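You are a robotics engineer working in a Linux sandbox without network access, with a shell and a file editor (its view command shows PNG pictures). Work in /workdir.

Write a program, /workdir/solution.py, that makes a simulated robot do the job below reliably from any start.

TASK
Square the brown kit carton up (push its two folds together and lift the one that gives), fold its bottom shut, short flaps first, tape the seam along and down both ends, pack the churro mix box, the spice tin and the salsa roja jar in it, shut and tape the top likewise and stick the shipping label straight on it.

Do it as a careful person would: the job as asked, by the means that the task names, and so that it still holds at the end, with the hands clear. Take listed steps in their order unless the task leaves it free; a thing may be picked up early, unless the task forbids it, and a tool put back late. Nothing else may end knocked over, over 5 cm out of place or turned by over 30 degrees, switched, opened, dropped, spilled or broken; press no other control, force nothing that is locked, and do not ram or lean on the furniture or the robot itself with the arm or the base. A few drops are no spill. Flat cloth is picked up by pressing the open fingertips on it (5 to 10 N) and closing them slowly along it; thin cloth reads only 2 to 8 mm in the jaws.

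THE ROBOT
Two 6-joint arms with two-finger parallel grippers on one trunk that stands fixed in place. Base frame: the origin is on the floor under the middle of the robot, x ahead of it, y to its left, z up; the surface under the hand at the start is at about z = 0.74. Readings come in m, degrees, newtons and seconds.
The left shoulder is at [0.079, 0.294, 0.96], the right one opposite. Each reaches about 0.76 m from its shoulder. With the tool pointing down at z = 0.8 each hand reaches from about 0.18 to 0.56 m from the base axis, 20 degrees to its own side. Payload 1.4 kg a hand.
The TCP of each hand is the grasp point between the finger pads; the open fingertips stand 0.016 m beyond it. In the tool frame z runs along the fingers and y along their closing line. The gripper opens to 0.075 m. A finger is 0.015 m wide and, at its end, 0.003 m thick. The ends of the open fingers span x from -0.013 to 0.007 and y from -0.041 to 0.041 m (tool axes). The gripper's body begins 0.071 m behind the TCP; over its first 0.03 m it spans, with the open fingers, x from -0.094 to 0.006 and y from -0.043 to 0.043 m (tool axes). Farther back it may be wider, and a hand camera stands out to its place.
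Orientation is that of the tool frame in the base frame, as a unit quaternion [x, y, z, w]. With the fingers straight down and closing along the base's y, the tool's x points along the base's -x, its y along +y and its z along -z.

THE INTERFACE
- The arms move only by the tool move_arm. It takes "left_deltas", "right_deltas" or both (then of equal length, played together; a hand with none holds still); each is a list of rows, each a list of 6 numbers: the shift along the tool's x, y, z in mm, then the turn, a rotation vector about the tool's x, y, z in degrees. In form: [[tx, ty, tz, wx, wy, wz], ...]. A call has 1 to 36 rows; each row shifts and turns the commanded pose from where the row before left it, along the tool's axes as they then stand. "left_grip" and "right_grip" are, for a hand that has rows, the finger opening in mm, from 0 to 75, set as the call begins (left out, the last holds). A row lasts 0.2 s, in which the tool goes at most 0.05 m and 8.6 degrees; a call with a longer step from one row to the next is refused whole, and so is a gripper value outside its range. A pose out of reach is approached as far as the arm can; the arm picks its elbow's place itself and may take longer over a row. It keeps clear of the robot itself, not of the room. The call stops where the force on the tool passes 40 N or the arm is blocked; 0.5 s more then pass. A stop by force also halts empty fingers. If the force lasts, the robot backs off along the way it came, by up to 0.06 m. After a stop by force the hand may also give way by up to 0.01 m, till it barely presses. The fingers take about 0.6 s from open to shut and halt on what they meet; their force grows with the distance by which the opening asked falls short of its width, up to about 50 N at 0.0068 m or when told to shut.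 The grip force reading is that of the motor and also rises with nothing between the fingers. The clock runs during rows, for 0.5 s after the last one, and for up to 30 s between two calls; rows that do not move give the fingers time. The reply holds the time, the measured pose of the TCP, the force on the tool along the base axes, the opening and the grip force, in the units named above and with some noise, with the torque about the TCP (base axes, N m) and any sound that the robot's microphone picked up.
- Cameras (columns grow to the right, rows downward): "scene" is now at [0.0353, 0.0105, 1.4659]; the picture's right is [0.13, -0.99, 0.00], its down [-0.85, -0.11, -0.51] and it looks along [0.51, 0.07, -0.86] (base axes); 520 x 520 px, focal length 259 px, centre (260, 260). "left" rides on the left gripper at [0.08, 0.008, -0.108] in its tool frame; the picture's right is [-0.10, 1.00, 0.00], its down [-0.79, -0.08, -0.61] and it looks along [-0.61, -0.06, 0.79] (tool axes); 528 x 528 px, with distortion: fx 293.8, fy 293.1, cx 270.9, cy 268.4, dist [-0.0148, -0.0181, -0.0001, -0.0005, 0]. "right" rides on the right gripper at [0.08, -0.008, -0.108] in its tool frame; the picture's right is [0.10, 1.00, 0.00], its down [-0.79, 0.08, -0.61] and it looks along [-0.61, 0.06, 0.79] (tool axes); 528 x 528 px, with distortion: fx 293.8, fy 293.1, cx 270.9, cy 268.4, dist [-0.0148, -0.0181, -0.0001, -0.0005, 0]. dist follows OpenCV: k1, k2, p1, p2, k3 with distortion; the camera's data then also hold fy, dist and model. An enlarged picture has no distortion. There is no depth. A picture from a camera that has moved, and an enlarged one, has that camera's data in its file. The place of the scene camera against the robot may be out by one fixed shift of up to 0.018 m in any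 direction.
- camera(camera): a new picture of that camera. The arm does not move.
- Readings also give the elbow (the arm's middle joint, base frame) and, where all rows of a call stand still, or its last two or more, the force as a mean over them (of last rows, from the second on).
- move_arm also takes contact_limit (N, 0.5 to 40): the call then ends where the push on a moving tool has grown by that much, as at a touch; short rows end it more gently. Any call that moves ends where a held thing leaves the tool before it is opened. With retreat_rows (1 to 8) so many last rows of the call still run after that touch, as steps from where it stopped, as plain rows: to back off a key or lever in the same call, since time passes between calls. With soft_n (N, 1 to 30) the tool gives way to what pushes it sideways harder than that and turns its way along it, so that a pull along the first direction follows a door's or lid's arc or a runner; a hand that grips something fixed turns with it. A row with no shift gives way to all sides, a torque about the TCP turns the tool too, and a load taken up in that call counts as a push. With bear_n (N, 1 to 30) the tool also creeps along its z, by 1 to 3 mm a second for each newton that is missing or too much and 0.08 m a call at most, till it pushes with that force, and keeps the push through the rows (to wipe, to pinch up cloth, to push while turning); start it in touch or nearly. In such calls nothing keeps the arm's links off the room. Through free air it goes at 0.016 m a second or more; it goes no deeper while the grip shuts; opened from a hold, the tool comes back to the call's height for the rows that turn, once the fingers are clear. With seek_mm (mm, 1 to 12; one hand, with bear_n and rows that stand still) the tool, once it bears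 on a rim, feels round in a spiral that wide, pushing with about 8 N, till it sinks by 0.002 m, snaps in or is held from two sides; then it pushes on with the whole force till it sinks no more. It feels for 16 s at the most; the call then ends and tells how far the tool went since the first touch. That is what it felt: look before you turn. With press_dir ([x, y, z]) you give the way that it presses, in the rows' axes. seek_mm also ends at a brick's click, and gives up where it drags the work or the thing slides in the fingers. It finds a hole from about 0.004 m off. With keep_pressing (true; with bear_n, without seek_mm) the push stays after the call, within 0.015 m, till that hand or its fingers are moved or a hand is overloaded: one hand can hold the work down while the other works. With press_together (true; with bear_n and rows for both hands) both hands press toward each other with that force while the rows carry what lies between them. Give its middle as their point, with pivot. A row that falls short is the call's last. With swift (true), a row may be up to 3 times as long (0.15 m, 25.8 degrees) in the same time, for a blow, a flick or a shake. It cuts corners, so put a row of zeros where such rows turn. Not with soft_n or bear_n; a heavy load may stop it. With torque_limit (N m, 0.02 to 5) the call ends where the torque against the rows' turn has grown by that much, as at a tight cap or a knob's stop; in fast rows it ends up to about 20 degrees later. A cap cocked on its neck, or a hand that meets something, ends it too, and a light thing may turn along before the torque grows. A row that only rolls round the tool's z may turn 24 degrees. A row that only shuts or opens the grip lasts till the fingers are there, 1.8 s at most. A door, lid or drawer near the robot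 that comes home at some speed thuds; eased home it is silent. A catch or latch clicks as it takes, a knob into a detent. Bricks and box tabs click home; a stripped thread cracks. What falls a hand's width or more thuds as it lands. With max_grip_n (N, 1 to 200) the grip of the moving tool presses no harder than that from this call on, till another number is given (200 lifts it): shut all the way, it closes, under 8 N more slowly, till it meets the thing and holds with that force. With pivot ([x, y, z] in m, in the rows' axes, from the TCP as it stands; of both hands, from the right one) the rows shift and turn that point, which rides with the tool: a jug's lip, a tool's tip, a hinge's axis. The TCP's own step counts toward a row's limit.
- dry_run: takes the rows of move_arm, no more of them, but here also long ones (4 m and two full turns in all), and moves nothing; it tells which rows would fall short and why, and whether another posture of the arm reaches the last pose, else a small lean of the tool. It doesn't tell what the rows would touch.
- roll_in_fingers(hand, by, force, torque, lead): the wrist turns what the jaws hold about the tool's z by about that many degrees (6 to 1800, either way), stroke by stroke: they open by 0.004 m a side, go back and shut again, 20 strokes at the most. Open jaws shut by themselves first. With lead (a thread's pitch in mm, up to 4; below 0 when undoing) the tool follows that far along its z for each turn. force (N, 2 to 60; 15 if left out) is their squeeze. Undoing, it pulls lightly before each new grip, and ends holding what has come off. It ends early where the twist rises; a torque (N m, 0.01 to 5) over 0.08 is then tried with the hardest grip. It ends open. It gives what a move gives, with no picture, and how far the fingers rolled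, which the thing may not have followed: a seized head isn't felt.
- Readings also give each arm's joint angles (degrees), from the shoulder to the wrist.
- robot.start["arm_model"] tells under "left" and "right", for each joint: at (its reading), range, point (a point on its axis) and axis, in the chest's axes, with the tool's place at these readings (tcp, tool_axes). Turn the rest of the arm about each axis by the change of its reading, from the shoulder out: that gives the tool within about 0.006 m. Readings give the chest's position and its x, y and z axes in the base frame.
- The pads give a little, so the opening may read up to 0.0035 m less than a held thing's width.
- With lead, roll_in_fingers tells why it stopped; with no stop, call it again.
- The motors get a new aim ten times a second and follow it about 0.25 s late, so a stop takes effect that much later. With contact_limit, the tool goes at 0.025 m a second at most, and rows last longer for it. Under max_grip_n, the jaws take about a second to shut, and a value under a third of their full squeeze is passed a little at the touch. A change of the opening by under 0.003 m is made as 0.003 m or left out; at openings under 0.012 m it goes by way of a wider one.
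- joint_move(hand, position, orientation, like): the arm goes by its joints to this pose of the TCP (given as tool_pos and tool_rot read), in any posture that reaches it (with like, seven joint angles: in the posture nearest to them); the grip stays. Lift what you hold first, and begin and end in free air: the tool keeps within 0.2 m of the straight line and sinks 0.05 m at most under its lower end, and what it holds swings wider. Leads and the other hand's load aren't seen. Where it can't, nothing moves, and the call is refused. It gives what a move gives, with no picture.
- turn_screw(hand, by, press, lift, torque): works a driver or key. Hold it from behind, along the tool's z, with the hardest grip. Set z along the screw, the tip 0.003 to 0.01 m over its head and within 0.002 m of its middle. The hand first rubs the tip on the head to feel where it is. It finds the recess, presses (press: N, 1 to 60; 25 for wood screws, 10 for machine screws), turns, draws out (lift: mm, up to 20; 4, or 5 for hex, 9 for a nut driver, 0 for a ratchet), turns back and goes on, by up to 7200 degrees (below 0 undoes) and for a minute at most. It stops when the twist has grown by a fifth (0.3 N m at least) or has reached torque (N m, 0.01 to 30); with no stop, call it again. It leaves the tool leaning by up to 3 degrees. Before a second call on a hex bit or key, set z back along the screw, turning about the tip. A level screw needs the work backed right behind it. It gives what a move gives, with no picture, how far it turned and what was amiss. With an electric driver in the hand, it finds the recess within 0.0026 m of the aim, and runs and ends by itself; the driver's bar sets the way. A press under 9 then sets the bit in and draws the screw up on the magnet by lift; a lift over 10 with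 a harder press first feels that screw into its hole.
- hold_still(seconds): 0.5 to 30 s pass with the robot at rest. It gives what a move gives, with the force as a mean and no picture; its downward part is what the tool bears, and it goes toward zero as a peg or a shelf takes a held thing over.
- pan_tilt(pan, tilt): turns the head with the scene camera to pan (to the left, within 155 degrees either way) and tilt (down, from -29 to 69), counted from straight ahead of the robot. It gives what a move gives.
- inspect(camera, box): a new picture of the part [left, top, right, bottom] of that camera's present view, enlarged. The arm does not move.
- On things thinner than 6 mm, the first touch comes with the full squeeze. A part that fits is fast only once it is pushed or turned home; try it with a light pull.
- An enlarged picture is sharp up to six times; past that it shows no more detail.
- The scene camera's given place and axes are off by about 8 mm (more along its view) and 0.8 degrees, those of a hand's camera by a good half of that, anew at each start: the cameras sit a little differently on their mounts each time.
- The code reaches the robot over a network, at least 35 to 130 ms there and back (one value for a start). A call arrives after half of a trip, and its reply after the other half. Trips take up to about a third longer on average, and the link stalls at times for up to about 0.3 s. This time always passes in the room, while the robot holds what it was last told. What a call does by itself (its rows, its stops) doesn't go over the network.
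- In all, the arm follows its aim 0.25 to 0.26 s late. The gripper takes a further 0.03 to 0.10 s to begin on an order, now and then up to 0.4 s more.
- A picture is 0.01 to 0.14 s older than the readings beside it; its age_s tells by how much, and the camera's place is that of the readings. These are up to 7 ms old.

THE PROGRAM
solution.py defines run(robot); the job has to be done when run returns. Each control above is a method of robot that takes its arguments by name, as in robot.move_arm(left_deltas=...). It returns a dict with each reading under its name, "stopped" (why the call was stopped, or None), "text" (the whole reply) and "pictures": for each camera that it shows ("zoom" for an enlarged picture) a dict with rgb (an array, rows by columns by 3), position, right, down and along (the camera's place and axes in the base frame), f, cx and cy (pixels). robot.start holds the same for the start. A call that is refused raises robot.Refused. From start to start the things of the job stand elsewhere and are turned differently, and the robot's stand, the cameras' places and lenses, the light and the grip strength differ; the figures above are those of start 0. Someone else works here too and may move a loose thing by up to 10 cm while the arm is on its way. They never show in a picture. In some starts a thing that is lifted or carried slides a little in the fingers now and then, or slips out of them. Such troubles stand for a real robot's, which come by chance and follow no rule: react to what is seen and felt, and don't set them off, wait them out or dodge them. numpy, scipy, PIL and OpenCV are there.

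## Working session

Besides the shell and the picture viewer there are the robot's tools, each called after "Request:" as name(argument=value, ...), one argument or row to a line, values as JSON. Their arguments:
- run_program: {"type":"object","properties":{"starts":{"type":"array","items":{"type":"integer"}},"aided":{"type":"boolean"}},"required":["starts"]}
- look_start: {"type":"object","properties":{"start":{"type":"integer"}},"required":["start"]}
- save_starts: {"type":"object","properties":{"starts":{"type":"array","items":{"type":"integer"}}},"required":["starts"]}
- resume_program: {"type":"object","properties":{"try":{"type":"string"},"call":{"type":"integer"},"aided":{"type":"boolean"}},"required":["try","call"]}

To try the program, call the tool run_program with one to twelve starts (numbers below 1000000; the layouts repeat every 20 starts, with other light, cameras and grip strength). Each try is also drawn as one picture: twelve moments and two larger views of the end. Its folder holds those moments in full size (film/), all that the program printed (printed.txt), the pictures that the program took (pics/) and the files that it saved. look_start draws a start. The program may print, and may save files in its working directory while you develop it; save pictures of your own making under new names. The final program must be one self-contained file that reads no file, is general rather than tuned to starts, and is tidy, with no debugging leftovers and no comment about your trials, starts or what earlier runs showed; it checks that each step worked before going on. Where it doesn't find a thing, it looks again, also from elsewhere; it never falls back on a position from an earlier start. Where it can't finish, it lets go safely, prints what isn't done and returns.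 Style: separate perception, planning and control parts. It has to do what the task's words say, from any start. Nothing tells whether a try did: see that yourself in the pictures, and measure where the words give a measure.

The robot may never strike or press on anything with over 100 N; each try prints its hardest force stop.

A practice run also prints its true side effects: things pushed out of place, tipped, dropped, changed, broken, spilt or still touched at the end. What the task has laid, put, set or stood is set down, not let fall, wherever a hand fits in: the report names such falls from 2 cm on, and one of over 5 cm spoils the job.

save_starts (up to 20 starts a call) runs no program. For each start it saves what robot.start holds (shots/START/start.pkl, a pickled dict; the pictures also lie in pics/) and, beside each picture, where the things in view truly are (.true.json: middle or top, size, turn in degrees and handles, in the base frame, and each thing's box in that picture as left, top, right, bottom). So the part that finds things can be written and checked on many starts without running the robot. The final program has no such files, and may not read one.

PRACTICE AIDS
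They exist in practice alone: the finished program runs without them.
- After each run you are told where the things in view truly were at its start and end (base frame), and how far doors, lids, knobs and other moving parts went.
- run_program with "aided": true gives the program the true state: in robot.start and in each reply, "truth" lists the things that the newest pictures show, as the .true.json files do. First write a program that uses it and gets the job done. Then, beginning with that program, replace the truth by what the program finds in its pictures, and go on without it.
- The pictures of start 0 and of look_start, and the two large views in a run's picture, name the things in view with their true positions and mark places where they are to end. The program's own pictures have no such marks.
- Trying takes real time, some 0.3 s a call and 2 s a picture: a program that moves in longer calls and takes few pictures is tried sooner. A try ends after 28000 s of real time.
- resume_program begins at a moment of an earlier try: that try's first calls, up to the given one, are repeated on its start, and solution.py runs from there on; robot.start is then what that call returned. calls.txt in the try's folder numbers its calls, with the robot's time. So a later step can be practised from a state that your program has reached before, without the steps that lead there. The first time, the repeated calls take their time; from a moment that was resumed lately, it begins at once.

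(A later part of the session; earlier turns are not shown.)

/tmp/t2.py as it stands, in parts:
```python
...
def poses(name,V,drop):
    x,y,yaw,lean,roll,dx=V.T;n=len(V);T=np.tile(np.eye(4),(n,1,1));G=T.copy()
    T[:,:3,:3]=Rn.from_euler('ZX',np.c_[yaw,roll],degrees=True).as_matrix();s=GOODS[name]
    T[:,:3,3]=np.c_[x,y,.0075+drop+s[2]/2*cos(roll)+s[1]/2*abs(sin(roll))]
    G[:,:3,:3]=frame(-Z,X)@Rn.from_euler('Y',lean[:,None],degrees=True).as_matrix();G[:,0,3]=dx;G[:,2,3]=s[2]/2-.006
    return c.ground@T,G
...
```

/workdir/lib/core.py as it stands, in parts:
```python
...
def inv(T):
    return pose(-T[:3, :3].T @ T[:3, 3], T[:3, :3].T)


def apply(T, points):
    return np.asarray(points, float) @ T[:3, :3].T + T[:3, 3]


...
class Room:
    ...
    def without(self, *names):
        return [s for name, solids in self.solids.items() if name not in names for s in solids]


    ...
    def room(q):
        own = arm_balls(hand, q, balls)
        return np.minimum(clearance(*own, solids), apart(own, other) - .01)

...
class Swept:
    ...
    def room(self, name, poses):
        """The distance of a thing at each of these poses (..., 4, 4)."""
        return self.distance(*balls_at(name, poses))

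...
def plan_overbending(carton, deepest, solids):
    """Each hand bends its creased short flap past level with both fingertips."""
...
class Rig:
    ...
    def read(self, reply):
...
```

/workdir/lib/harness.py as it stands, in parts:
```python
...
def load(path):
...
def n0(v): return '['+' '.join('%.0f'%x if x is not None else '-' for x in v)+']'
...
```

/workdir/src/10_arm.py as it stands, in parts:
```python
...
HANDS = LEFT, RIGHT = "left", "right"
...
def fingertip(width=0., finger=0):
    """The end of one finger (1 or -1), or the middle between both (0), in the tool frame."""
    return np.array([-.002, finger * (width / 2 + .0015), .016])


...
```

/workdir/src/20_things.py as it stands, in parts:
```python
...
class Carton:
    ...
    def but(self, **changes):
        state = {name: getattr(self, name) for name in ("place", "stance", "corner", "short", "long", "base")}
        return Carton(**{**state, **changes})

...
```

```bash
cd /workdir; cat runs/043_start16/log.txt | cut -c1-200; cat runs/043_start16/trace.txt | cut -c1-230
```

```text
[53 87s] [  0.46  -0.05 -95.  ] [  0.46   -0.165 -82.   ] 0.13631376372504958
[56 98s]  see lead/expect_carton 0.79 lying [443 -32 -97] c90 [0 0 0 0] err [-4 4 0] c89 [0 0 0 -0]
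[64 108s]  see roll_up/lead 0.69 on its op [451 -39 -78] c94 [-0 1 0 3] err [-3 3 1] c86 [0 0 -0 -0]
[64 108s] DONE 2 standing it bottom up
[67 113s]  confirm tape  True [500 -520 11] [10 4 1]
[76 125s]  confirm tape  True [517 -520 61] [4 -6 2]
[78 128s]  see crease_short_flaps/expect_carton 0.74 on its op [450 -40 -78] c94 [0 3 -0 3] err [-3 2 1] c86 [0 0 -0 -0]
[91 141s]  see fold_short_flaps/crease_short_flaps 0.61 on its op [450 -30 -78] c94 [30 28 -2 2] err [-3 1 1] c87 [-2 40 -2 42]
[93 145s]  see overbend_short_flaps/expect_carton 0.65 on its op [450 -30 -78] c94 [30 28 -2 1] err [-3 1 1] c87 [-2 40 -2 42]
[103 163s]  see fold_short_flaps/overbend_short_flaps 0.67 on its op [437 8 -76] c93 [54 67 -2 2] err [-5 2 1] c88 [-2 55 -2 65]
[106 167s]  see lead/expect_carton 0.76 on its op [437 8 -77] c93 [52 55 -2 3] err [-5 2 0] c88 [-2 55 -2 65]
[114 176s]  see shift/lead 0.69 on its op [467 -156 -83] c91 [67 67 -2 2] err [-1 4 -1] c88 [1 54 -1 65]
[116 181s]  see shut_long_flaps/expect_carton 0.76 on its op [467 -156 -83] c91 [34 67 -2 4] err [0 3 -1] c88 [1 54 -1 65]
[123 188s] FAIL <lambda>/seal/shut_long_flaps/fold a flap does not give
Traceback (most recent call last):
  File "/workdir/lib/core.py", line 2663, in seal
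    self.shut_long_flaps()
    ~~~~~~~~~~~~~~~~~~~~^^
  File "/workdir/lib/core.py", line 2602, in shut_long_flaps
    force = self.fold(RIGHT, far[1:], far_pushes[1:], 6.5, lambda level: Aim(grip, level - 5 * Z), np.zeros(len(far)))
  File "/workdir/lib/core.py", line 2532, in fold
    raise Failure("a flap does not give")
core.Failure: a flap does not give
[123 188s] end
54 91s lead/rest/travel R lag[2 -0 -2] F[-2 -1 -2] w6 | [447 -36 742] -97 0 c89 [0 0 0 -0]  
55 98s roll_up/lead/travel L lag[-1 -1 1] F[-1 -2 3] w70 | [447 -36 742] -97 0 c89 [0 0 0 -0]  
59 100s roll_up/lead/stroke L lag[-1 -1 3] F[-2 -3 0] w70 | [447 -36 742] -97 0 c89 [0 0 0 -0]  
60 101s roll_up/lead/grip L lag[2 1 12] F[-0 -1 0] w3 | [442 -34 747] -98 4 c87 [0 0 -11 -0]  
61 106s roll_up/lead/stroke L lag[2 -2 6] F[-3 -6 -2] w3 | [379 -56 866] -79 90 c86 [0 0 4 -0]  
62 107s roll_up/lead/grip L lag[1 -1 6] F[-0 -0 0] w70 | [378 -56 866] -79 90 c86 [0 0 -0 -0]  
63 108s roll_up/lead/stroke L lag[0 -0 5] F[3 3 2] w70 | [378 -56 866] -79 90 c86 [0 0 -0 -0]  
65 112s carry/rest/travel L lag[-1 -0 1] F[-2 4 2] w70 | [378 -56 866] -79 90 c86 [0 0 -0 -0]  
66 113s carry/take/travel R lag[-0 -1 5] F[-5 -6 0] w75 | [378 -56 866] -79 90 c86 [0 0 -0 -0]  
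68 115s carry/take/stroke R lag[1 -1 2] F[-2 -4 1] w75 | [378 -56 866] -79 90 c86 [0 0 -0 -0]  
69 117s carry/take/grip R lag[0 -1 -1] F[2 2 -0] w22 | [378 -56 866] -79 90 c86 [0 0 -0 -0]  
70 118s carry/take/stroke R lag[-0 -2 -0] F[4 6 -5] w22 | [378 -56 866] -79 90 c86 [0 0 -0 -0]  
71 120s carry/put/travel R lag[-4 -0 3] F[5 5 -3] w22 | [378 -56 866] -79 90 c86 [0 0 -0 -0]  
72 121s carry/put/stroke R lag[-2 7 35] F[-1 -3 7] w22 | [378 -56 866] -79 90 c86 [0 0 -0 -0]  
73 122s carry/put/stroke R lag[0 6 32] F[2 3 10] w22 | [378 -56 866] -79 90 c86 [0 0 -0 -0]  
74 124s carry/put/grip R lag[-3 -3 -5] F[2 2 0] w75 | [378 -56 866] -79 90 c86 [0 0 -0 -0]  
75 125s carry/put/stroke R lag[-2 0 -3] F[1 2 -1] w75 | [378 -56 866] -79 90 c86 [0 0 -0 -0]  
77 128s fold_short_flaps/crease_short_flaps/travel L lag[-2 -1 2] F[-2 -5 -3] w50 R lag[1 1 4] F[1 3 2] w50 | [378 -56 866] -79 90 c86 [0 0 -0 -0]  
81 130s fold_short_flaps/crease_short_flaps/stroke L lag[-0 -1 2] F[3 4 1] w50 R lag[0 0 -2] F[1 3 1] w50 | [378 -56 866] -79 90 c86 [0 0 -0 -0]  
82 131s crease_short_flaps/fold/stroke R lag[0 -4 -5] F[5 2 2] w50 L lag[1 -1 1] F[-5 -2 -1] w50 | [378 -49 866] -79 90 c84 [0 18 -0 10]  
83 132s crease_short_flaps/fold/stroke R lag[10 -2 -5] F[7 2 5] w50 L lag[-1 0 1] F[-4 -5 -2] w50 | [379 -46 866] -79 90 c83 [0 30 -1 10]  
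84 133s crease_short_flaps/fold/stroke R lag[12 -1 -2] F[7 2 6] w50 L lag[-2 1 1] F[-2 3 1] w50 | [379 -46 866] -79 90 c83 [0 50 -5 9]  
85 134s fold_short_flaps/crease_short_flaps/stroke L lag[-0 -1 -3] F[-1 -4 -2] w50 R lag[13 -0 -3] F[3 0 9] w50 | [379 -46 866] -79 90 c83 [0 50 -5 1]  
86 135s crease_short_flaps/fold/stroke L lag[1 -2 -6] F[-7 -1 1] w50 R lag[1 -3 -1] F[6 3 4] w50 | [378 -43 866] -79 90 c85 [-0 52 -2 33]  
87 136s crease_short_flaps/fold/stroke L lag[-6 -3 -6] F[-6 -0 5] w50 R lag[2 -2 -2] F[4 -1 4] w50 | [378 -43 866] -79 90 c85 [-2 53 -2 48]  
88 138s crease_short_flaps/fold/stroke L lag[-9 -4 -6] F[-4 0 4] w50 R lag[2 -3 -3] F[4 -1 4] w50 | [378 -44 866] -79 90 c86 [-3 54 -2 63]  
89 140s fold_short_flaps/crease_short_flaps/stroke L lag[-11 -3 -7] F[-3 1 5] w50 R lag[3 -3 -4] F[1 0 4] w50 | [378 -46 866] -79 90 c87 [-2 78 -2 80]  
90 141s fold_short_flaps/crease_short_flaps/stroke L lag[-1 -0 -2] F[1 1 -1] w50 R lag[-1 -0 -1] F[0 1 -1] w50 | [378 -46 866] -79 90 c87 [-2 40 -2 42]  
92 145s fold_short_flaps/overbend_short_flaps/travel L lag[-1 -0 2] F[2 4 1] w50 R lag[-1 1 2] F[0 0 1] w50 | [378 -46 866] -79 90 c87 [-2 40 -2 42]  
96 146s fold_short_flaps/overbend_short_flaps/stroke L lag[-1 -3 -3] F[-1 1 2] w50 R lag[2 -1 -5] F[2 4 2] w50 | [378 -45 866] -79 90 c87 [-2 56 -2 57]  
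97 148s fold_short_flaps/overbend_short_flaps/stroke L lag[-5 -3 -1] F[-4 -2 3] w50 R lag[7 -1 -4] F[1 -5 3] w50 | [378 -45 866] -79 90 c87 [-2 86 -2 85]  
98 149s fold_short_flaps/overbend_short_flaps/stroke L lag[-7 0 0] F[3 3 4] w50 R lag[13 0 -6] F[1 2 4] w50 | [378 -43 866] -79 90 c88 [-2 96 -2 112]  
99 150s fold_short_flaps/overbend_short_flaps/stroke L lag[-14 -3 -9] F[2 1 1] w50 R lag[11 3 -1] F[-0 5 4] w50 | [373 -12 866] -77 90 c88 [-2 95 -2 127]  
100 150s fold_short_flaps/overbend_short_flaps/stroke L lag[-9 -3 -6] F[2 0 1] w50 R lag[11 2 -1] F[2 -2 2] w50 | [373 -12 866] -77 90 c88 [-2 94 -2 122]  
102 163s fold_short_flaps/overbend_short_flaps/stroke L lag[-1 -1 2] F[-3 -4 -3] w50 R lag[-2 -0 2] F[-0 -4 -2] w50 | [367 -12 866] -77 90 c88 [-2 55 -2 65]  
104 166s lead/rest/travel R lag[1 -0 -3] F[-4 -0 -3] w50 | [367 -12 866] -77 90 c88 [-2 55 -2 65]  
105 167s shift/lead/travel L lag[-1 -0 -1] F[3 3 2] w70 | [367 -12 866] -77 90 c88 [-2 55 -2 65]  
109 169s shift/lead/stroke L lag[2 1 7] F[1 1 1] w70 | [367 -12 866] -77 90 c88 [-1 55 -2 65]  
110 171s shift/lead/grip L lag[1 0 6] F[-0 1 2] w3 | [368 -11 867] -76 89 c87 [-1 54 -1 65]  
111 174s shift/lead/stroke L lag[-3 2 9] F[-4 -2 1] w2 | [388 -170 866] -81 90 c87 [-1 54 -1 65]  
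112 175s shift/lead/grip L lag[0 1 9] F[-2 -1 0] w70 | [391 -170 866] -82 90 c88 [1 54 -1 65]  
113 176s shift/lead/stroke L lag[-1 -1 2] F[-2 -1 -4] w70 | [391 -170 866] -82 90 c88 [1 54 -1 65]  
115 181s seal/shut_long_flaps/travel L lag[1 -1 -2] F[1 -0 1] w60 R lag[-1 -1 1] F[2 9 1] w0 | [391 -170 866] -82 90 c88 [1 54 -1 65]  
119 182s seal/shut_long_flaps/stroke L lag[1 -2 -3] F[3 2 2] w60 | [391 -170 866] -82 90 c88 [1 54 -1 67]  
120 184s seal/shut_long_flaps/grip L lag[0 -2 -3] F[-0 1 -0] w2 | [390 -170 866] -84 90 c88 [0 54 -1 67]  
121 186s shut_long_flaps/fold/stroke R lag[3 10 -0] F[-1 6 2] w0 L lag[-2 -8 -6] F[-3 -8 2] w3 | [380 -172 866] -88 87 c90 [4 55 5 67]  
122 187s shut_long_flaps/fold/stroke R lag[11 23 3] F[3 15 6] w0 L lag[-1 -20 -7] F[-2 -9 2] w3 | [363 -175 865] -90 88 c90 [4 55 5 67]  
123 188s shut_long_flaps/fold/stroke R lag[12 37 16] F[0 15 12] w0 L lag[-2 -26 -9] F[-0 -8 5] w3 | [356 -174 862] -91 88 c90 [4 55 5 67]  
```

View /workdir/runs/043_start16/film.png

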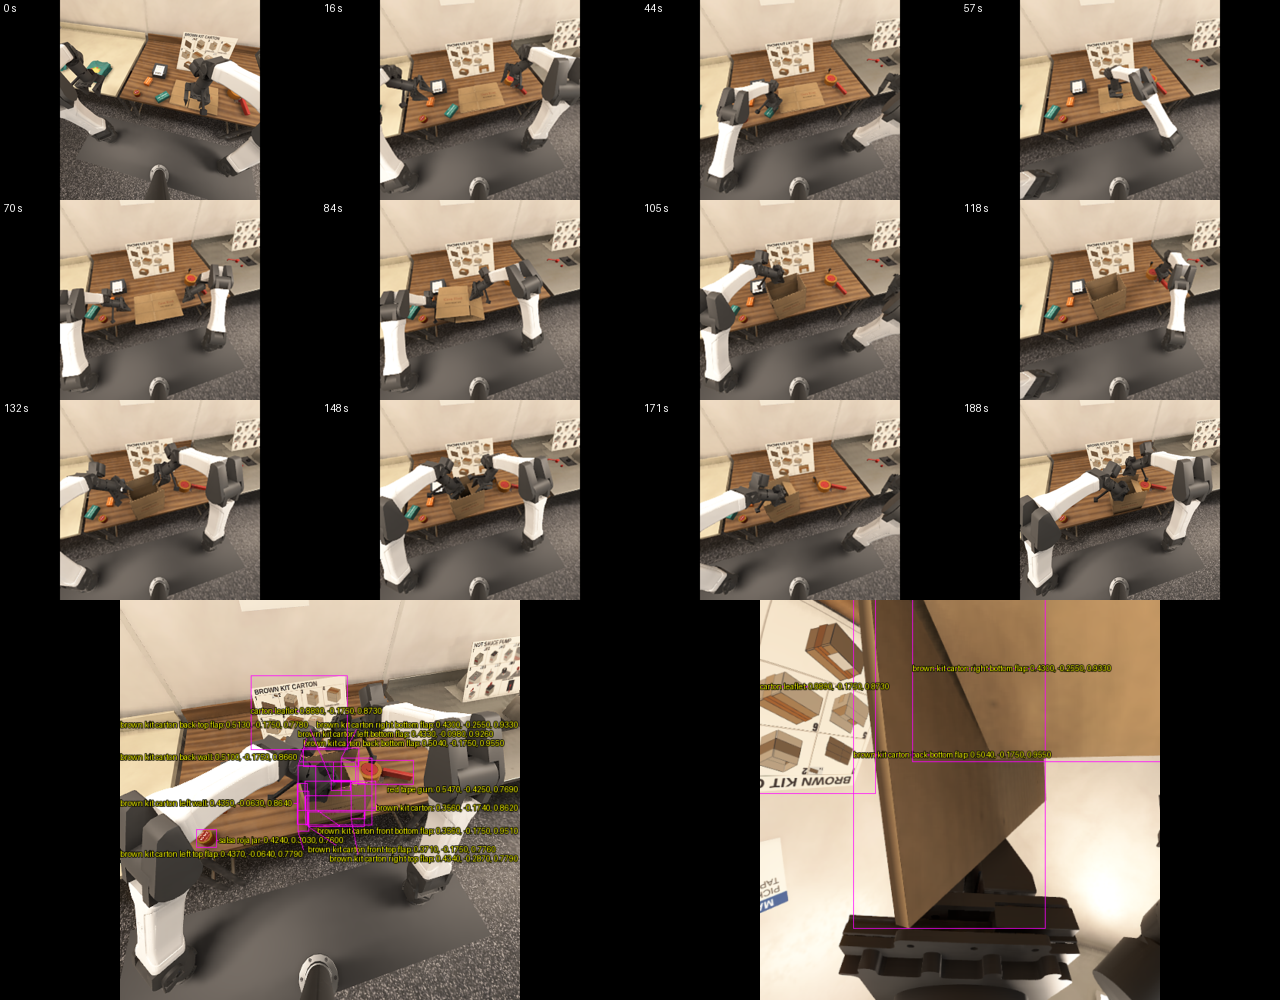

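```bash
cd /workdir; cat > dev/t1.py <<'E'
import sys;sys.path.insert(0,'/workdir/lib')
from harness import *
b,_,_=pickle.load(open('runs/043_start16/ck_2.pkl','rb'))
c=b.carton.but(place=(.45,-.03,-78),short=30)
(poses,pushes),s=plan_overbending(c,140,b.room.without('carton'))
for h in HANDS:
    print(h,s)
    for T in poses[h]:
        L=inv(c.lid)@T;print(' tip',n0(apply(L,fingertip())*1e3),'z',L[:3,2],'x',L[:3,0])
E
python dev/t1.py; sed -n 1,125p src/20_things.py; sed -n 1,115p src/10_arm.py
```

```text
left 0.6507642525363073
 tip [-125 0 54] z [ 0.438  0.    -0.899] x [-0.899 -0.    -0.438]
 tip [-89 0 51] z [ 0.438  0.    -0.899] x [-0.899 -0.    -0.438]
 tip [-65 0 33] z [ 0.438  0.    -0.899] x [-0.899 -0.    -0.438]
 tip [-53 0 8] z [ 0.438  0.    -0.899] x [-0.899 -0.    -0.438]
 tip [-53 0 -17] z [ 0.438  0.    -0.899] x [-0.899 -0.    -0.438]
 tip [-65 0 -41] z [ 0.438  0.    -0.899] x [-0.899 -0.    -0.438]
right 0.6507642525363073
 tip [120 0 54] z [-0.438  0.125 -0.89 ] x [-0.899 -0.061  0.434]
 tip [91 0 52] z [-0.438  0.125 -0.89 ] x [-0.899 -0.061  0.434]
 tip [67 -0 36] z [-0.438  0.125 -0.89 ] x [-0.899 -0.061  0.434]
 tip [53 -0 11] z [-0.438  0.125 -0.89 ] x [-0.899 -0.061  0.434]
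 tip [44 0 6] z [-0.438  0.125 -0.89 ] x [-0.899 -0.061  0.434]
 tip [12 -0 3] z [-0.438  0.125 -0.89 ] x [-0.899 -0.061  0.434]


# ======================================================================================
# The things of the job
# ======================================================================================

TABLE = .74

# Carton frame: origin in the middle, x along the seam, y toward the top flaps, z toward the back wall.
LENGTH, BREADTH, BOARD, FLAP = .22, .15, .0037, .075
LONG_HINGE, SHORT_HINGE = .0507, .047
END = LENGTH / 2 + BOARD
FLANK = BREADTH / 2 + BOARD
LID = LONG_HINGE + BOARD
WALLS = "front", "right", "back", "left"


def carton_panels(corner=90., folds=None):
    """Outer faces (n, 4, 3) of the four walls, then the flaps; folds maps (end, wall) to a flap's angle."""
    slant = BREADTH / 2 * np.array([cos(corner), 0, sin(corner)])
    posts = [-LENGTH / 2 * X - slant, LENGTH / 2 * X - slant, LENGTH / 2 * X + slant, -LENGTH / 2 * X + slant]
    walls, flaps = [], []
    for k, wall in enumerate(WALLS):
        along = unit(posts[(k + 1) % 4] - posts[k])
        out = np.cross(Y, along)
        a, b = posts[k], posts[(k + 1) % 4]
        hinge = (SHORT_HINGE if k % 2 else LONG_HINGE) * Y
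        walls.append(np.array([a - hinge, b - hinge, b + hinge, a + hinge]) + BOARD * out)
        a, b = a + .0035 * along, b - .0035 * along
        for end in (-1, 1):
            angle = (folds or {}).get((end, wall), 0)
            reach = FLAP * (end * Y * cos(angle) - out * sin(angle))
            face = BOARD * (out * cos(angle) + end * Y * sin(angle))
            flaps.append(np.array([a, b, b + reach, a + reach]) + end * hinge + face)
    return np.array(walls + flaps)


FLAT = 2.  # the corner angle of the carton as it is delivered
LYING, ON_FLAPS, ON_BOTTOM = "lying", "on its open flaps", "on its shut bottom"
SHORT, LONG = ("left", "right"), ("front", "back")


class Carton:
    """The carton on the table. Lying, its place is that of its front wall; standing, end 1 is whichever is up.

    short and long are the angles of the flaps at end 1, base is that of all flaps at the other end.
    """

    def __init__(self, place, stance=LYING, corner=90., short=0., long=0., base=0.):
        self.place, self.stance, self.corner = np.array(place, float), stance, corner
        self.short, self.long = np.broadcast_to(short, 2), np.broadcast_to(long, 2)
        self.base = 90. if stance == ON_BOTTOM else base
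        self.loose = self.base < 45 and self.long.min() < 45
        self.ground = planar(*place, TABLE)  # x along the seam, to the robot's right
        if stance == LYING:
            self.T = self.ground @ pose(BOARD * Z + BREADTH / 2 * np.array([cos(corner), 0, sin(corner)]))
        else:
            self.T = self.ground @ pose((LID if stance == ON_BOTTOM else LONG_HINGE + FLAP) * Z, rot(X, 90))
        self.lid = planar(*place, self.T[2, 3] + LONG_HINGE)

    def but(self, **changes):
        state = {name: getattr(self, name) for name in ("place", "stance", "corner", "short", "long", "base")}
        return Carton(**{**state, **changes})

    def faces(self):
        folds = {(1, wall): angle for wall, angle in zip(SHORT + LONG, (*self.short, *self.long))}
        folds.update({(-1, wall): self.base for wall in WALLS})
        return apply(self.T, carton_panels(self.corner, folds))

    def off(self, place):
        """How far it is from a place; a degree counts as two millimetres."""
        return np.linalg.norm((self.place - place) * [1, 1, .002])


def block(size, middle=(0, 0, 0)):
    """The faces of a box."""
    faces = [(0, 1, 3, 2), (4, 5, 7, 6), (0, 1, 5, 4), (2, 3, 7, 6), (0, 2, 6, 4), (1, 3, 7, 5)]
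    return (CORNERS * size / 2 + middle)[np.array(faces)]


def drum(radius, height, middle=(0, 0, 0), sides=16):
    """An upright cylinder made of rectangles."""
    rim = np.array([radius * heading(360 * k / sides) for k in range(sides)]) + middle
    a, b, up = rim, np.roll(rim, -1, 0), height / 2 * Z
    lid = np.stack([a, b, np.roll(a, sides // 2, 0), np.roll(b, sides // 2, 0)], 1)[:sides // 2] + up
    return np.concatenate([np.stack([a - up, b - up, b + up, a + up], 1), lid])


BOX, TIN, JAR, GUN, LABEL, LEAFLET = "churro mix box", "spice tin", "salsa roja jar", "tape gun", "label", "leaflet"
GOODS = {BOX: np.array([.105, .052, .038]), TIN: np.array([.08, .05, .032]), JAR: np.array([.054, .054, .041])}

# Gun frame: origin in the middle of the handle, x toward the roller, y toward the roll's side.
ROLLER, ROLLER_RADIUS = np.array([.235, -.035, 0]), .012
ROLL, ROLL_RADIUS = np.array([.132, .026, 0]), .055
HUB, HUB_RADIUS = ROLL + .025 * Z, .036  # the red disc in the roll

# Label frame: y along the long side; the end at -y overhangs the feeder.
LABEL_SIZE = np.array([.076, .114, 0])
FEEDER_SIZE, FEEDER_MIDDLE = np.array([.12, .118, .075]), np.array([0, .026, -.0375])

LEAFLET_SIZE, LEAFLET_LEAN = (.42, .3), 15

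# What each thing looks like (faces in its own frame), and the height of that frame when it rests.
SHAPES = {
    BOX: (block(GOODS[BOX] - .0015), TABLE + .019),
    TIN: (block(GOODS[TIN] - [.002, .002, .005]), TABLE + .016),
    JAR: (drum(.0265, .037, .001 * Z), TABLE + .0205),
    GUN: (np.concatenate([block(np.array([.128, .021, .03]), .007 * X), drum(ROLL_RADIUS, .046, ROLL)]), TABLE + .029),
    LABEL: (block(LABEL_SIZE)[4:5], TABLE + .075),
}


def resting(name, x, y, yaw):
    return planar(x, y, yaw, SHAPES[name][1])


def place_of(T):
    return np.array([T[0, 3], T[1, 3], azimuth(T[:3, 0])])


def gripped_width(name):
    return (.022 if name == GUN else GOODS[name][1]) - .001


# ======================================================================================
# The arms: kinematics and shape
# ======================================================================================

HANDS = LEFT, RIGHT = "left", "right"
SIDE = {LEFT: 1, RIGHT: -1}
OTHER = {LEFT: RIGHT, RIGHT: LEFT}
LIMITS = np.array([[-148, 173], [-88, 118], [2, 175], [-88, 88], [2, 178], [-118, 118.]])
STIFFNESS = np.array([80, 80, 80, 10, 10, 10.])  # of the joints, N m / rad
UPPER_ARM, FOREARM, FOREARM_RISE, WRIST, HAND, HAND_OFFSET = .264, .245, .06, .074, .1663, .044
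OPEN = .075


def chain(hand, q):
    """Tool pose, joint places and joint axes for joint angles of shape (..., 6)."""
    s = SIDE[hand]
    q1, q2, q3, q4, q5, q6 = np.moveaxis(np.radians(q), -1, 0)[..., None]
    out = np.cos(q1) * X - s * np.sin(q1) * Y
    across = np.cos(q1) * Y + s * np.sin(q1) * X
    base = np.array([.06, .3 * s, .96]) + 0 * out
    shoulder = base + .02 * out
    elbow = shoulder + UPPER_ARM * (np.sin(q2) * out + np.cos(q2) * Z)
    c, d = np.sin(q2 + q3), -np.cos(q2 + q3)
    cuff = elbow + FOREARM * (c * out - d * Z) + FOREARM_RISE * (d * out + c * Z)
    c, d = np.sin(q2 + q3 + q4), -np.cos(q2 + q3 + q4)
    ahead, under = c * out - d * Z, -d * out - c * Z
    wrist = cuff + WRIST * ahead
    z = ahead * np.sin(q5) - s * across * np.cos(q5)
    x = under * np.cos(q6) - s * np.cross(z, under) * np.sin(q6)
    T = np.zeros(out.shape[:-1] + (4, 4))
    T[..., :3, :] = np.stack([x, np.cross(z, x), z, wrist + HAND * z + HAND_OFFSET * x], -1)
    T[..., 3, 3] = 1
    places = np.stack([base, shoulder, elbow, cuff, wrist, wrist], -2)
    axes = np.stack([-s * Z + 0 * out, across, across, across, -s * under, -s * z], -2)
    return T, places, axes


def forward(hand, q):
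    return chain(hand, q)[0]


def inverse(hand, T):
    """Joint angles for tool poses (..., 4, 4) and their margin to the limits (negative: out of reach)."""
    s = SIDE[hand]
    T = np.asarray(T)
    x, z = T[..., :3, 0], T[..., :3, 2]
    w = T[..., :3, 3] - HAND * z - HAND_OFFSET * x - [.06, .3 * s, .96]
    out = unit(w * [1, 1, 0])
    across = np.cross(Z, out)
    pitch = np.arctan2(-z[..., 2], (z * out).sum(-1))
    pitch = np.where(pitch < -1.75, pitch + 2 * np.pi, pitch)
    r = (w * out).sum(-1) - .02 - WRIST * np.cos(pitch)
    h = w[..., 2] + WRIST * np.sin(pitch)
    a, b, d = UPPER_ARM, np.hypot(FOREARM, FOREARM_RISE), np.hypot(r, h)
    bend = np.arccos(np.clip((d * d - a * a - b * b) / (2 * a * b), -1, 1))
    q2 = np.arctan2(r, h) - np.arctan2(b * np.sin(bend), a + b * np.cos(bend))
    q3 = bend + np.arctan2(FOREARM_RISE, FOREARM)
    under = -np.sin(pitch)[..., None] * out - np.cos(pitch)[..., None] * Z
    q = np.degrees(np.stack([
        -s * np.arctan2(out[..., 1], out[..., 0]), q2, q3, pitch - q2 - q3 + np.pi / 2,
        np.pi / 2 + s * np.arcsin(np.clip((z * across).sum(-1), -1, 1)),
        -s * np.arctan2((x * np.cross(z, under)).sum(-1), (x * under).sum(-1))], -1))
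    margin = np.minimum(q - LIMITS[:, 0], LIMITS[:, 1] - q).min(-1)
    return q, np.minimum(margin, np.degrees(bend) - 12 - 1000 * np.maximum(d - a - b, 0))


def jacobian(hand, q, local):
    """How a point of the tool moves with the joints (3 x 6, per radian)."""
    T, places, axes = chain(hand, q)
    return np.cross(axes, apply(T, local) - places).T


def give(hand, q, local, force):
    """The angles by which the soft joints yield when a point of the tool exerts a force."""
    return np.degrees(jacobian(hand, q, local).T @ force / STIFFNESS)


def compliance(hand, q, local):
    """How far a point of the tool gives way to a force (3 x 3, m / N)."""
    J = jacobian(hand, q, local)
    return J / STIFFNESS @ J.T


def fingertip(width=0., finger=0):
    """The end of one finger (1 or -1), or the middle between both (0), in the tool frame."""
    return np.array([-.002, finger * (width / 2 + .0015), .016])


def finger_edges(width):
    """Points along the edges of both fingers, in the tool frame."""
    return np.array([(x, f * (width / 2 + y), .016 - back) for back in np.arange(0, .066, .002) for f in (-1, 1)
                     for x in (.005, -.008 - 1.3 * back) for y in (0, .003 + .3 * back)])


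def hand_balls(width):
    """The hand as balls (x, y, z, radius) in the tool frame."""
    slices = [(.013, .003, (.002, -.005)), (.002, .005, (0, -.01, -.021)),
              (-.012, .007, (-.002, -.014, -.026, -.037)), (-.028, .0105, (-.005, -.022, -.039, -.055)),
              (-.048, .015, (-.01, -.033, -.056, -.079))]
    balls = [(x, f * (width / 2 + r - .001), z, r) for z, r, xs in slices for x in xs for f in (-1, 1)]
    balls += [(x, y, -.085, .021) for x in (-.075, -.044, -.013) for y in (-.024, .024)]
    balls += [(-.044, 0, z, .035) for z in (-.12, -.145, -.17)]
    return np.array(balls + [(.08, 0, -.115, .019)] + [(x, 0, -.12, .011) for x in (.01, .031, .052)])


def arm_balls(hand, q, tool_balls):
    """Middles (..., n, 3) and radii (n) of the balls of an arm and of what rides on its tool."""
    T, places, axes = chain(hand, q)
    riding = np.einsum("...ij,nj->...ni", T[..., :3, :3], tool_balls[:, :3]) + T[..., None, :3, 3]
    links = [(1, t) for t in (0, .25, .5, .75)] + [(2, t) for t in (0, .2, .4, .6, .8)] + [(3, 0), (3, .5)]
    fixed = np.stack([places[..., k, :] * (1 - t) + places[..., k + 1, :] * t for k, t in links], -2)
    motor = np.stack([places[..., 4, :] + SIDE[hand] * out * axes[..., 4, :] for out in (.04, .072)], -2)
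    return np.concatenate([riding, fixed, motor], -2), np.r_[tool_balls[:, 3], [.05] * 9, .042, .04, .038, .038]
```

```bash
cd /workdir; ls runs | tr '\n' ' ' | cut -c1-900; echo; grep -i "short" runs/022_start42/trace.txt | cut -c1-220 | head -30; grep -A3 -i "short" runs/034_start42/trace.txt | cut -c1-220 | head -30
```

```text
002_start0 003_start0 004_start0 005_start17 006_start17 007_start17 008_start17 009_start17 010_start17 011_start17 012_start17 013_start17 014_start17 015_start17 016_start17 017_start17 018_start17 019_start17 020_start0 020_start1 020_start10 020_start11 020_start2 020_start3 020_start4 020_start5 020_start6 020_start7 020_start8 020_start9 021_start0 021_start1 021_start10 021_start11 021_start2 021_start3 021_start4 021_start5 021_start6 021_start7 021_start8 021_start9 022_start1 022_start2 022_start21 022_start22 022_start41 022_start42 023_start42 024_start42 025_start42 026_start42 027_start42 028_start42 029_start42 030_start42 031_start42 032_start42 033_start42 034_start42 035_start0 035_start1 035_start12 035_start13 035_start14 035_start15 035_start16 035_start17 035_start18 035_start19 035_start2 035_start5 036_start16 037_start16 038_start16 039_start16 040_start16 041_s

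206 362s body/fold_short_flaps/travel L lag[-1 -1 -6] F[1 0 -1] w50 R lag[1 -2 -2] F[-0 1 -1] w50 | [507 -155 792] -85 90 c88 [-1 -0 1 1]  
207 363s fold_short_flaps/fold/stroke R lag[-0 -1 -4] F[8 4 1] w50 L lag[7 2 5] F[-3 -0 -0] w50 | [491 -152 792] -76 90 c88 [-1 14 1 11]  
208 364s fold_short_flaps/fold/stroke R lag[10 1 -8] F[7 3 3] w50 L lag[6 1 4] F[-3 0 0] w50 | [491 -152 792] -76 90 c88 [-1 29 1 10]  
209 365s fold_short_flaps/fold/stroke R lag[9 1 -10] F[4 -2 3] w50 L lag[4 -0 2] F[-4 -1 0] w50 | [491 -152 792] -76 90 c88 [-1 50 1 8]  
210 366s body/fold_short_flaps/stroke L lag[3 1 -3] F[2 2 -0] w50 R lag[10 1 -9] F[1 -0 3] w50 | [491 -152 792] -76 90 c88 [-1 50 1 1]  
211 368s fold_short_flaps/fold/stroke L lag[-1 -1 -3] F[-11 -3 0] w50 R lag[3 0 -3] F[5 1 1] w50 | [491 -152 792] -76 90 c88 [-1 50 1 24]  
212 368s fold_short_flaps/fold/stroke L lag[-4 -2 -7] F[-8 -3 0] w50 R lag[3 0 -4] F[3 1 2] w50 | [491 -152 792] -76 90 c88 [-1 50 1 43]  
213 369s fold_short_flaps/fold/stroke L lag[-7 -2 -6] F[-4 -1 3] w50 R lag[3 -0 -4] F[2 -3 2] w50 | [491 -152 792] -76 90 c88 [-1 50 1 56]  
214 370s body/fold_short_flaps/stroke L lag[-12 -2 -1] F[-7 -3 6] w50 R lag[7 1 -0] F[2 2 4] w50 | [491 -152 792] -76 90 c88 [-4 76 1 76]  
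215 371s body/fold_short_flaps/stroke L lag[-7 1 6] F[-7 -5 8] w50 R lag[15 1 -1] F[1 0 4] w50 | [492 -152 792] -76 90 c88 [-9 85 1 96]  
216 372s body/fold_short_flaps/stroke L lag[2 1 8] F[-0 -2 5] w50 R lag[18 4 -3] F[3 2 2] w50 | [499 -142 792] -82 90 c88 [-5 86 1 110]  
217 373s body/fold_short_flaps/stroke L lag[4 0 7] F[-3 -3 4] w50 R lag[17 4 -3] F[4 1 2] w50 | [499 -142 792] -82 90 c88 [-4 86 1 111]  
219 401s body/fold_short_flaps/stroke L lag[0 1 -6] F[-1 -0 -2] w50 R lag[1 -0 -3] F[-1 -2 -1] w50 | [499 -142 792] -82 90 c88 [-1 50 1 67]  
222 405s body/shut_long_flaps/travel L lag[0 1 -0] F[-1 -0 -0] w60 R lag[4 -0 1] F[1 6 1] w0 | [499 -142 792] -82 90 c88 [-1 50 1 67]  
223 406s body/shut_long_flaps/stroke L lag[3 2 3] F[-4 -1 0] w60 | [499 -142 792] -82 90 c88 [-1 50 1 67]  
224 407s body/shut_long_flaps/grip L lag[3 -4 0] F[-2 -0 0] w3 | [511 -120 792] -75 90 c88 [-1 50 1 66]  
```

```bash
cd /workdir; for r in 022_start42 023_start42 024_start42; do echo $r; ls runs/$r | head -20 | tr '\n' ' '; echo; done; cat runs/022_start42/log.txt | cut -c1-200 | head -40; python - <<'E'
import re
print(open('/workdir/runs/022_start42/calls.txt').read()[-3500:])
E
```

```text
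022_start42
calls.txt ck_clear.pkl ck_gun.pkl ck_short.pkl ck_turned.pkl film.png log.txt printed.txt snap_075.png snap_082.png snap_088.png snap_099.png snap_102.png snap_104.png snap_106.png snap_109.png snap_112.png snap_113h.png snap_116.png snap_117h.png 
023_start42
calls.txt ck_gun.pkl film.png log.txt printed.txt snap_090.png snap_097.png snap_099.png snap_101.png snap_103.png snap_106.png snap_109.png snap_110h.png snap_113.png snap_114h.png snap_117.png snap_118h.png snap_120.png snap_121h.png snap_123.png 
024_start42
calls.txt ck_gun.pkl film.png log.txt printed.txt snap_092.png snap_099.png snap_102.png snap_104.png snap_106.png snap_109.png snap_112.png snap_113h.png snap_116.png snap_117h.png snap_120.png snap_121h.png snap_123.png snap_124h.png snap_126.png 
[19 16s] goal? [  0.42  -0.12 -90.  ] 0.5096334594049394 0.4234509017475312
[55 83s] checkpoint clear
[64 106s] square [   0.394   -0.147 -102.002] 89.19734234646263 87.9
[69 118s] stands [  0.417  -0.117 -91.439] 86.61205336757185 [[0.339, -0.115, 0.866], -98.0, 90] 96.2
[69 118s] checkpoint turned
[69 118s] short 0.14754338532310807
[76 129s] free 0 [-1.5, 79.7, -1.4, 81.0] [1.0, 0.0, -0.1, 1.2] 92.1
[78 138s] held [-1.4, 154.0, -1.4, 157.1]
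[79 140s] free 6 [-1.4, 92.5, -1.4, 94.4] [1.2, 0.0, -0.1, 1.2] 91.6
[81 141s] seen 0.8020833333333334 [  0.41   -0.115 -98.382] 88.87369595401775 [99.433 97.626]
[82 141s] checkpoint short
[82 141s] long ('back', 'front') 0.4932643357021127
[87 155s] long held [52.7, 92.4, 66.7, 94.3] [-9.5, 0.0, 15.3, 1.2]
[89 158s] left free [27.5, 92.4, 90.2, 94.3]
[89 158s] hold 0.8709364543563393
[92 165s] left holds [23.6, 92.2, 51.0, 94.1] [-1.0, 0.0, 7.0, 1.2]
[97 173s] take True
[98 173s] seen 0.11690821256038646 [  0.41   -0.115 -98.382] [[0.419, -0.074, 0.866], -146.0, 90] [21.7, 92.0, 51.0, 94.0]
[99 173s] checkpoint gun
[101 180s] near [[[0.367, -0.304, 1.131]], 96] ['red tape gun'] [22.0, 92.0, 51.0, 94.0]
[103 183s] wall [[[0.37, -0.268, 1.127]], 95] ['red tape gun'] [28.2, 92.0, 50.9, 94.0]
[105 185s] edge [[[0.372, -0.259, 1.182]], 98] ['red tape gun'] [27.5, 92.0, 50.9, 94.0]
[108 191s] top [[[0.387, -0.163, 1.13]], 86] ['red tape gun'] [27.5, 92.0, 50.9, 94.0]
[111 195s] alone [[[0.387, -0.163, 1.13]], 86] ['red tape gun'] [27.5, 92.0, 50.9, 94.0]
[115 202s] far [[[0.427, 0.08, 1.12]], 81] ['red tape gun'] [22.2, 92.0, 50.9, 94.0]
[119 204s] down [[[0.43, 0.081, 1.118]], 80] ['red tape gun'] [22.2, 92.0, 50.9, 94.0]
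[122 206s] tilt 45 [[[0.428, 0.047, 1.129]], 71] ['red tape gun'] [22.0, 91.9, 50.9, 94.0]
[125 208s] tilt 60 [[[0.426, -0.005, 1.14]], 67] ['red tape gun'] [22.0, 91.9, 51.2, 94.0]
[128 210s] tilt 75 [[[0.422, -0.061, 1.138]], 67] ['red tape gun'] [22.0, 91.9, 52.2, 94.0]
[131 212s] pull [[[0.426, 0.018, 1.143]], 67] ['red tape gun'] [19.9, 91.9, 51.3, 94.0]
Traceback (most recent call last):
  File "solution.py", line 72, in body
    prepare(b);flaps_test(b,var);tape_test(b,var)
                                 ~~~~~~~~~^^^^^^^
  File "solution.py", line 64, in tape_test
    rig.stroke({RIGHT:[A(W,50,0,.06),shifted(A(W,50,0,.06).T,.1*Z)]},speed=.06);rep('away',END,True)
    ~~~~~~~~~~^^^^^^^^^^^^^^^^^^^^^^^^^^^^^^^^^^^^^^^^^^^^^^^^^^^^^^^^^^^^^^^^^
  File "/workdir/lib/core.py", line 1405, in stroke
    ends = {hand: command(hand, aim) for hand, aim in goals.items()}
                  ~~~~~~~^^^^^^^^^^^
1 2.0 s move_arm
2 2.1 s inspect
3 2.2 s inspect
4 2.3 s inspect
5 7.2 s move_arm
6 7.3 s camera
7 7.4 s camera
8 8.8 s move_arm
9 8.9 s camera
10 9.0 s camera
11 11.8 s move_arm
12 11.9 s camera
13 12.0 s camera
14 13.9 s move_arm
15 14.0 s camera
16 14.1 s camera
17 15.9 s move_arm
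18 16.0 s camera
19 16.1 s camera
20 29.2 s move_arm
21 31.3 s move_arm
22 31.3 s camera
23 32.8 s move_arm
24 35.5 s move_arm
25 36.3 s move_arm
26 39.0 s move_arm
27 40.0 s move_arm
28 40.8 s move_arm
29 42.0 s move_arm
30 43.0 s move_arm
31 45.2 s move_arm
32 45.3 s camera
33 46.7 s move_arm
34 49.3 s move_arm
35 50.6 s move_arm
36 54.0 s move_arm
37 55.0 s move_arm
38 55.7 s move_arm
39 56.9 s move_arm
40 57.9 s move_arm
41 60.8 s move_arm
42 62.6 s move_arm
43 62.7 s camera
44 64.3 s move_arm
45 65.7 s move_arm
46 67.1 s move_arm
47 68.3 s move_arm
48 69.5 s move_arm
49 70.2 s move_arm
50 72.5 s move_arm
51 73.5 s move_arm
52 76.0 s move_arm
53 80.2 s move_arm
54 82.8 s move_arm
55 82.8 s inspect
56 85.8 s move_arm
57 87.8 s move_arm
58 91.8 s move_arm
59 93.4 s move_arm
60 96.6 s move_arm
61 102.3 s hold_still
62 104.3 s move_arm
63 104.3 s inspect
64 105.5 s move_arm
65 109.6 s move_arm
66 111.4 s move_arm
67 116.7 s move_arm
68 118.4 s move_arm
69 118.5 s inspect
70 121.8 s move_arm
71 122.9 s move_arm
72 124.1 s move_arm
73 125.3 s move_arm
74 126.7 s move_arm
75 126.8 s inspect
76 129.0 s move_arm
77 131.7 s move_arm
78 138.3 s hold_still
79 140.4 s move_arm
80 141.4 s move_arm
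81 141.5 s inspect
82 141.7 s inspect
83 146.5 s move_arm
84 147.9 s move_arm
85 149.3 s move_arm
86 150.7 s move_arm
87 155.3 s hold_still
88 155.4 s inspect
89 157.8 s move_arm
90 159.7 s move_arm
91 163.7 s move_arm
92 165.2 s move_arm
93 168.8 s move_arm
94 168.9 s camera
95 170.5 s move_arm
96 171.9 s move_arm
97 173.1 s move_arm
98 173.2 s inspect
99 173.3 s inspect
100 179.3 s move_arm
101 180.1 s move_arm
102 180.2 s inspect
103 182.8 s move_arm
104 182.9 s inspect
105 184.7 s move_arm
106 184.8 s inspect
107 188.7 s move_arm
108 190.8 s move_arm
109 190.9 s inspect
110 193.8 s move_arm
111 195.4 s move_arm
112 195.5 s inspect
113 195.6 s camera
114 199.8 s move_arm
115 201.8 s move_arm
116 201.8 s inspect
117 201.9 s camera
118 202.8 s move_arm
119 203.5 s move_arm
120 203.6 s inspect
121 203.7 s camera
122 205.5 s move_arm
123 205.6 s inspect
124 205.8 s camera
125 207.7 s move_arm
126 207.8 s inspect
127 207.9 s camera
128 209.5 s move_arm
129 209.6 s inspect
130 209.7 s camera
131 212.1 s move_arm
132 212.2 s inspect
133 212.2 s camera
```

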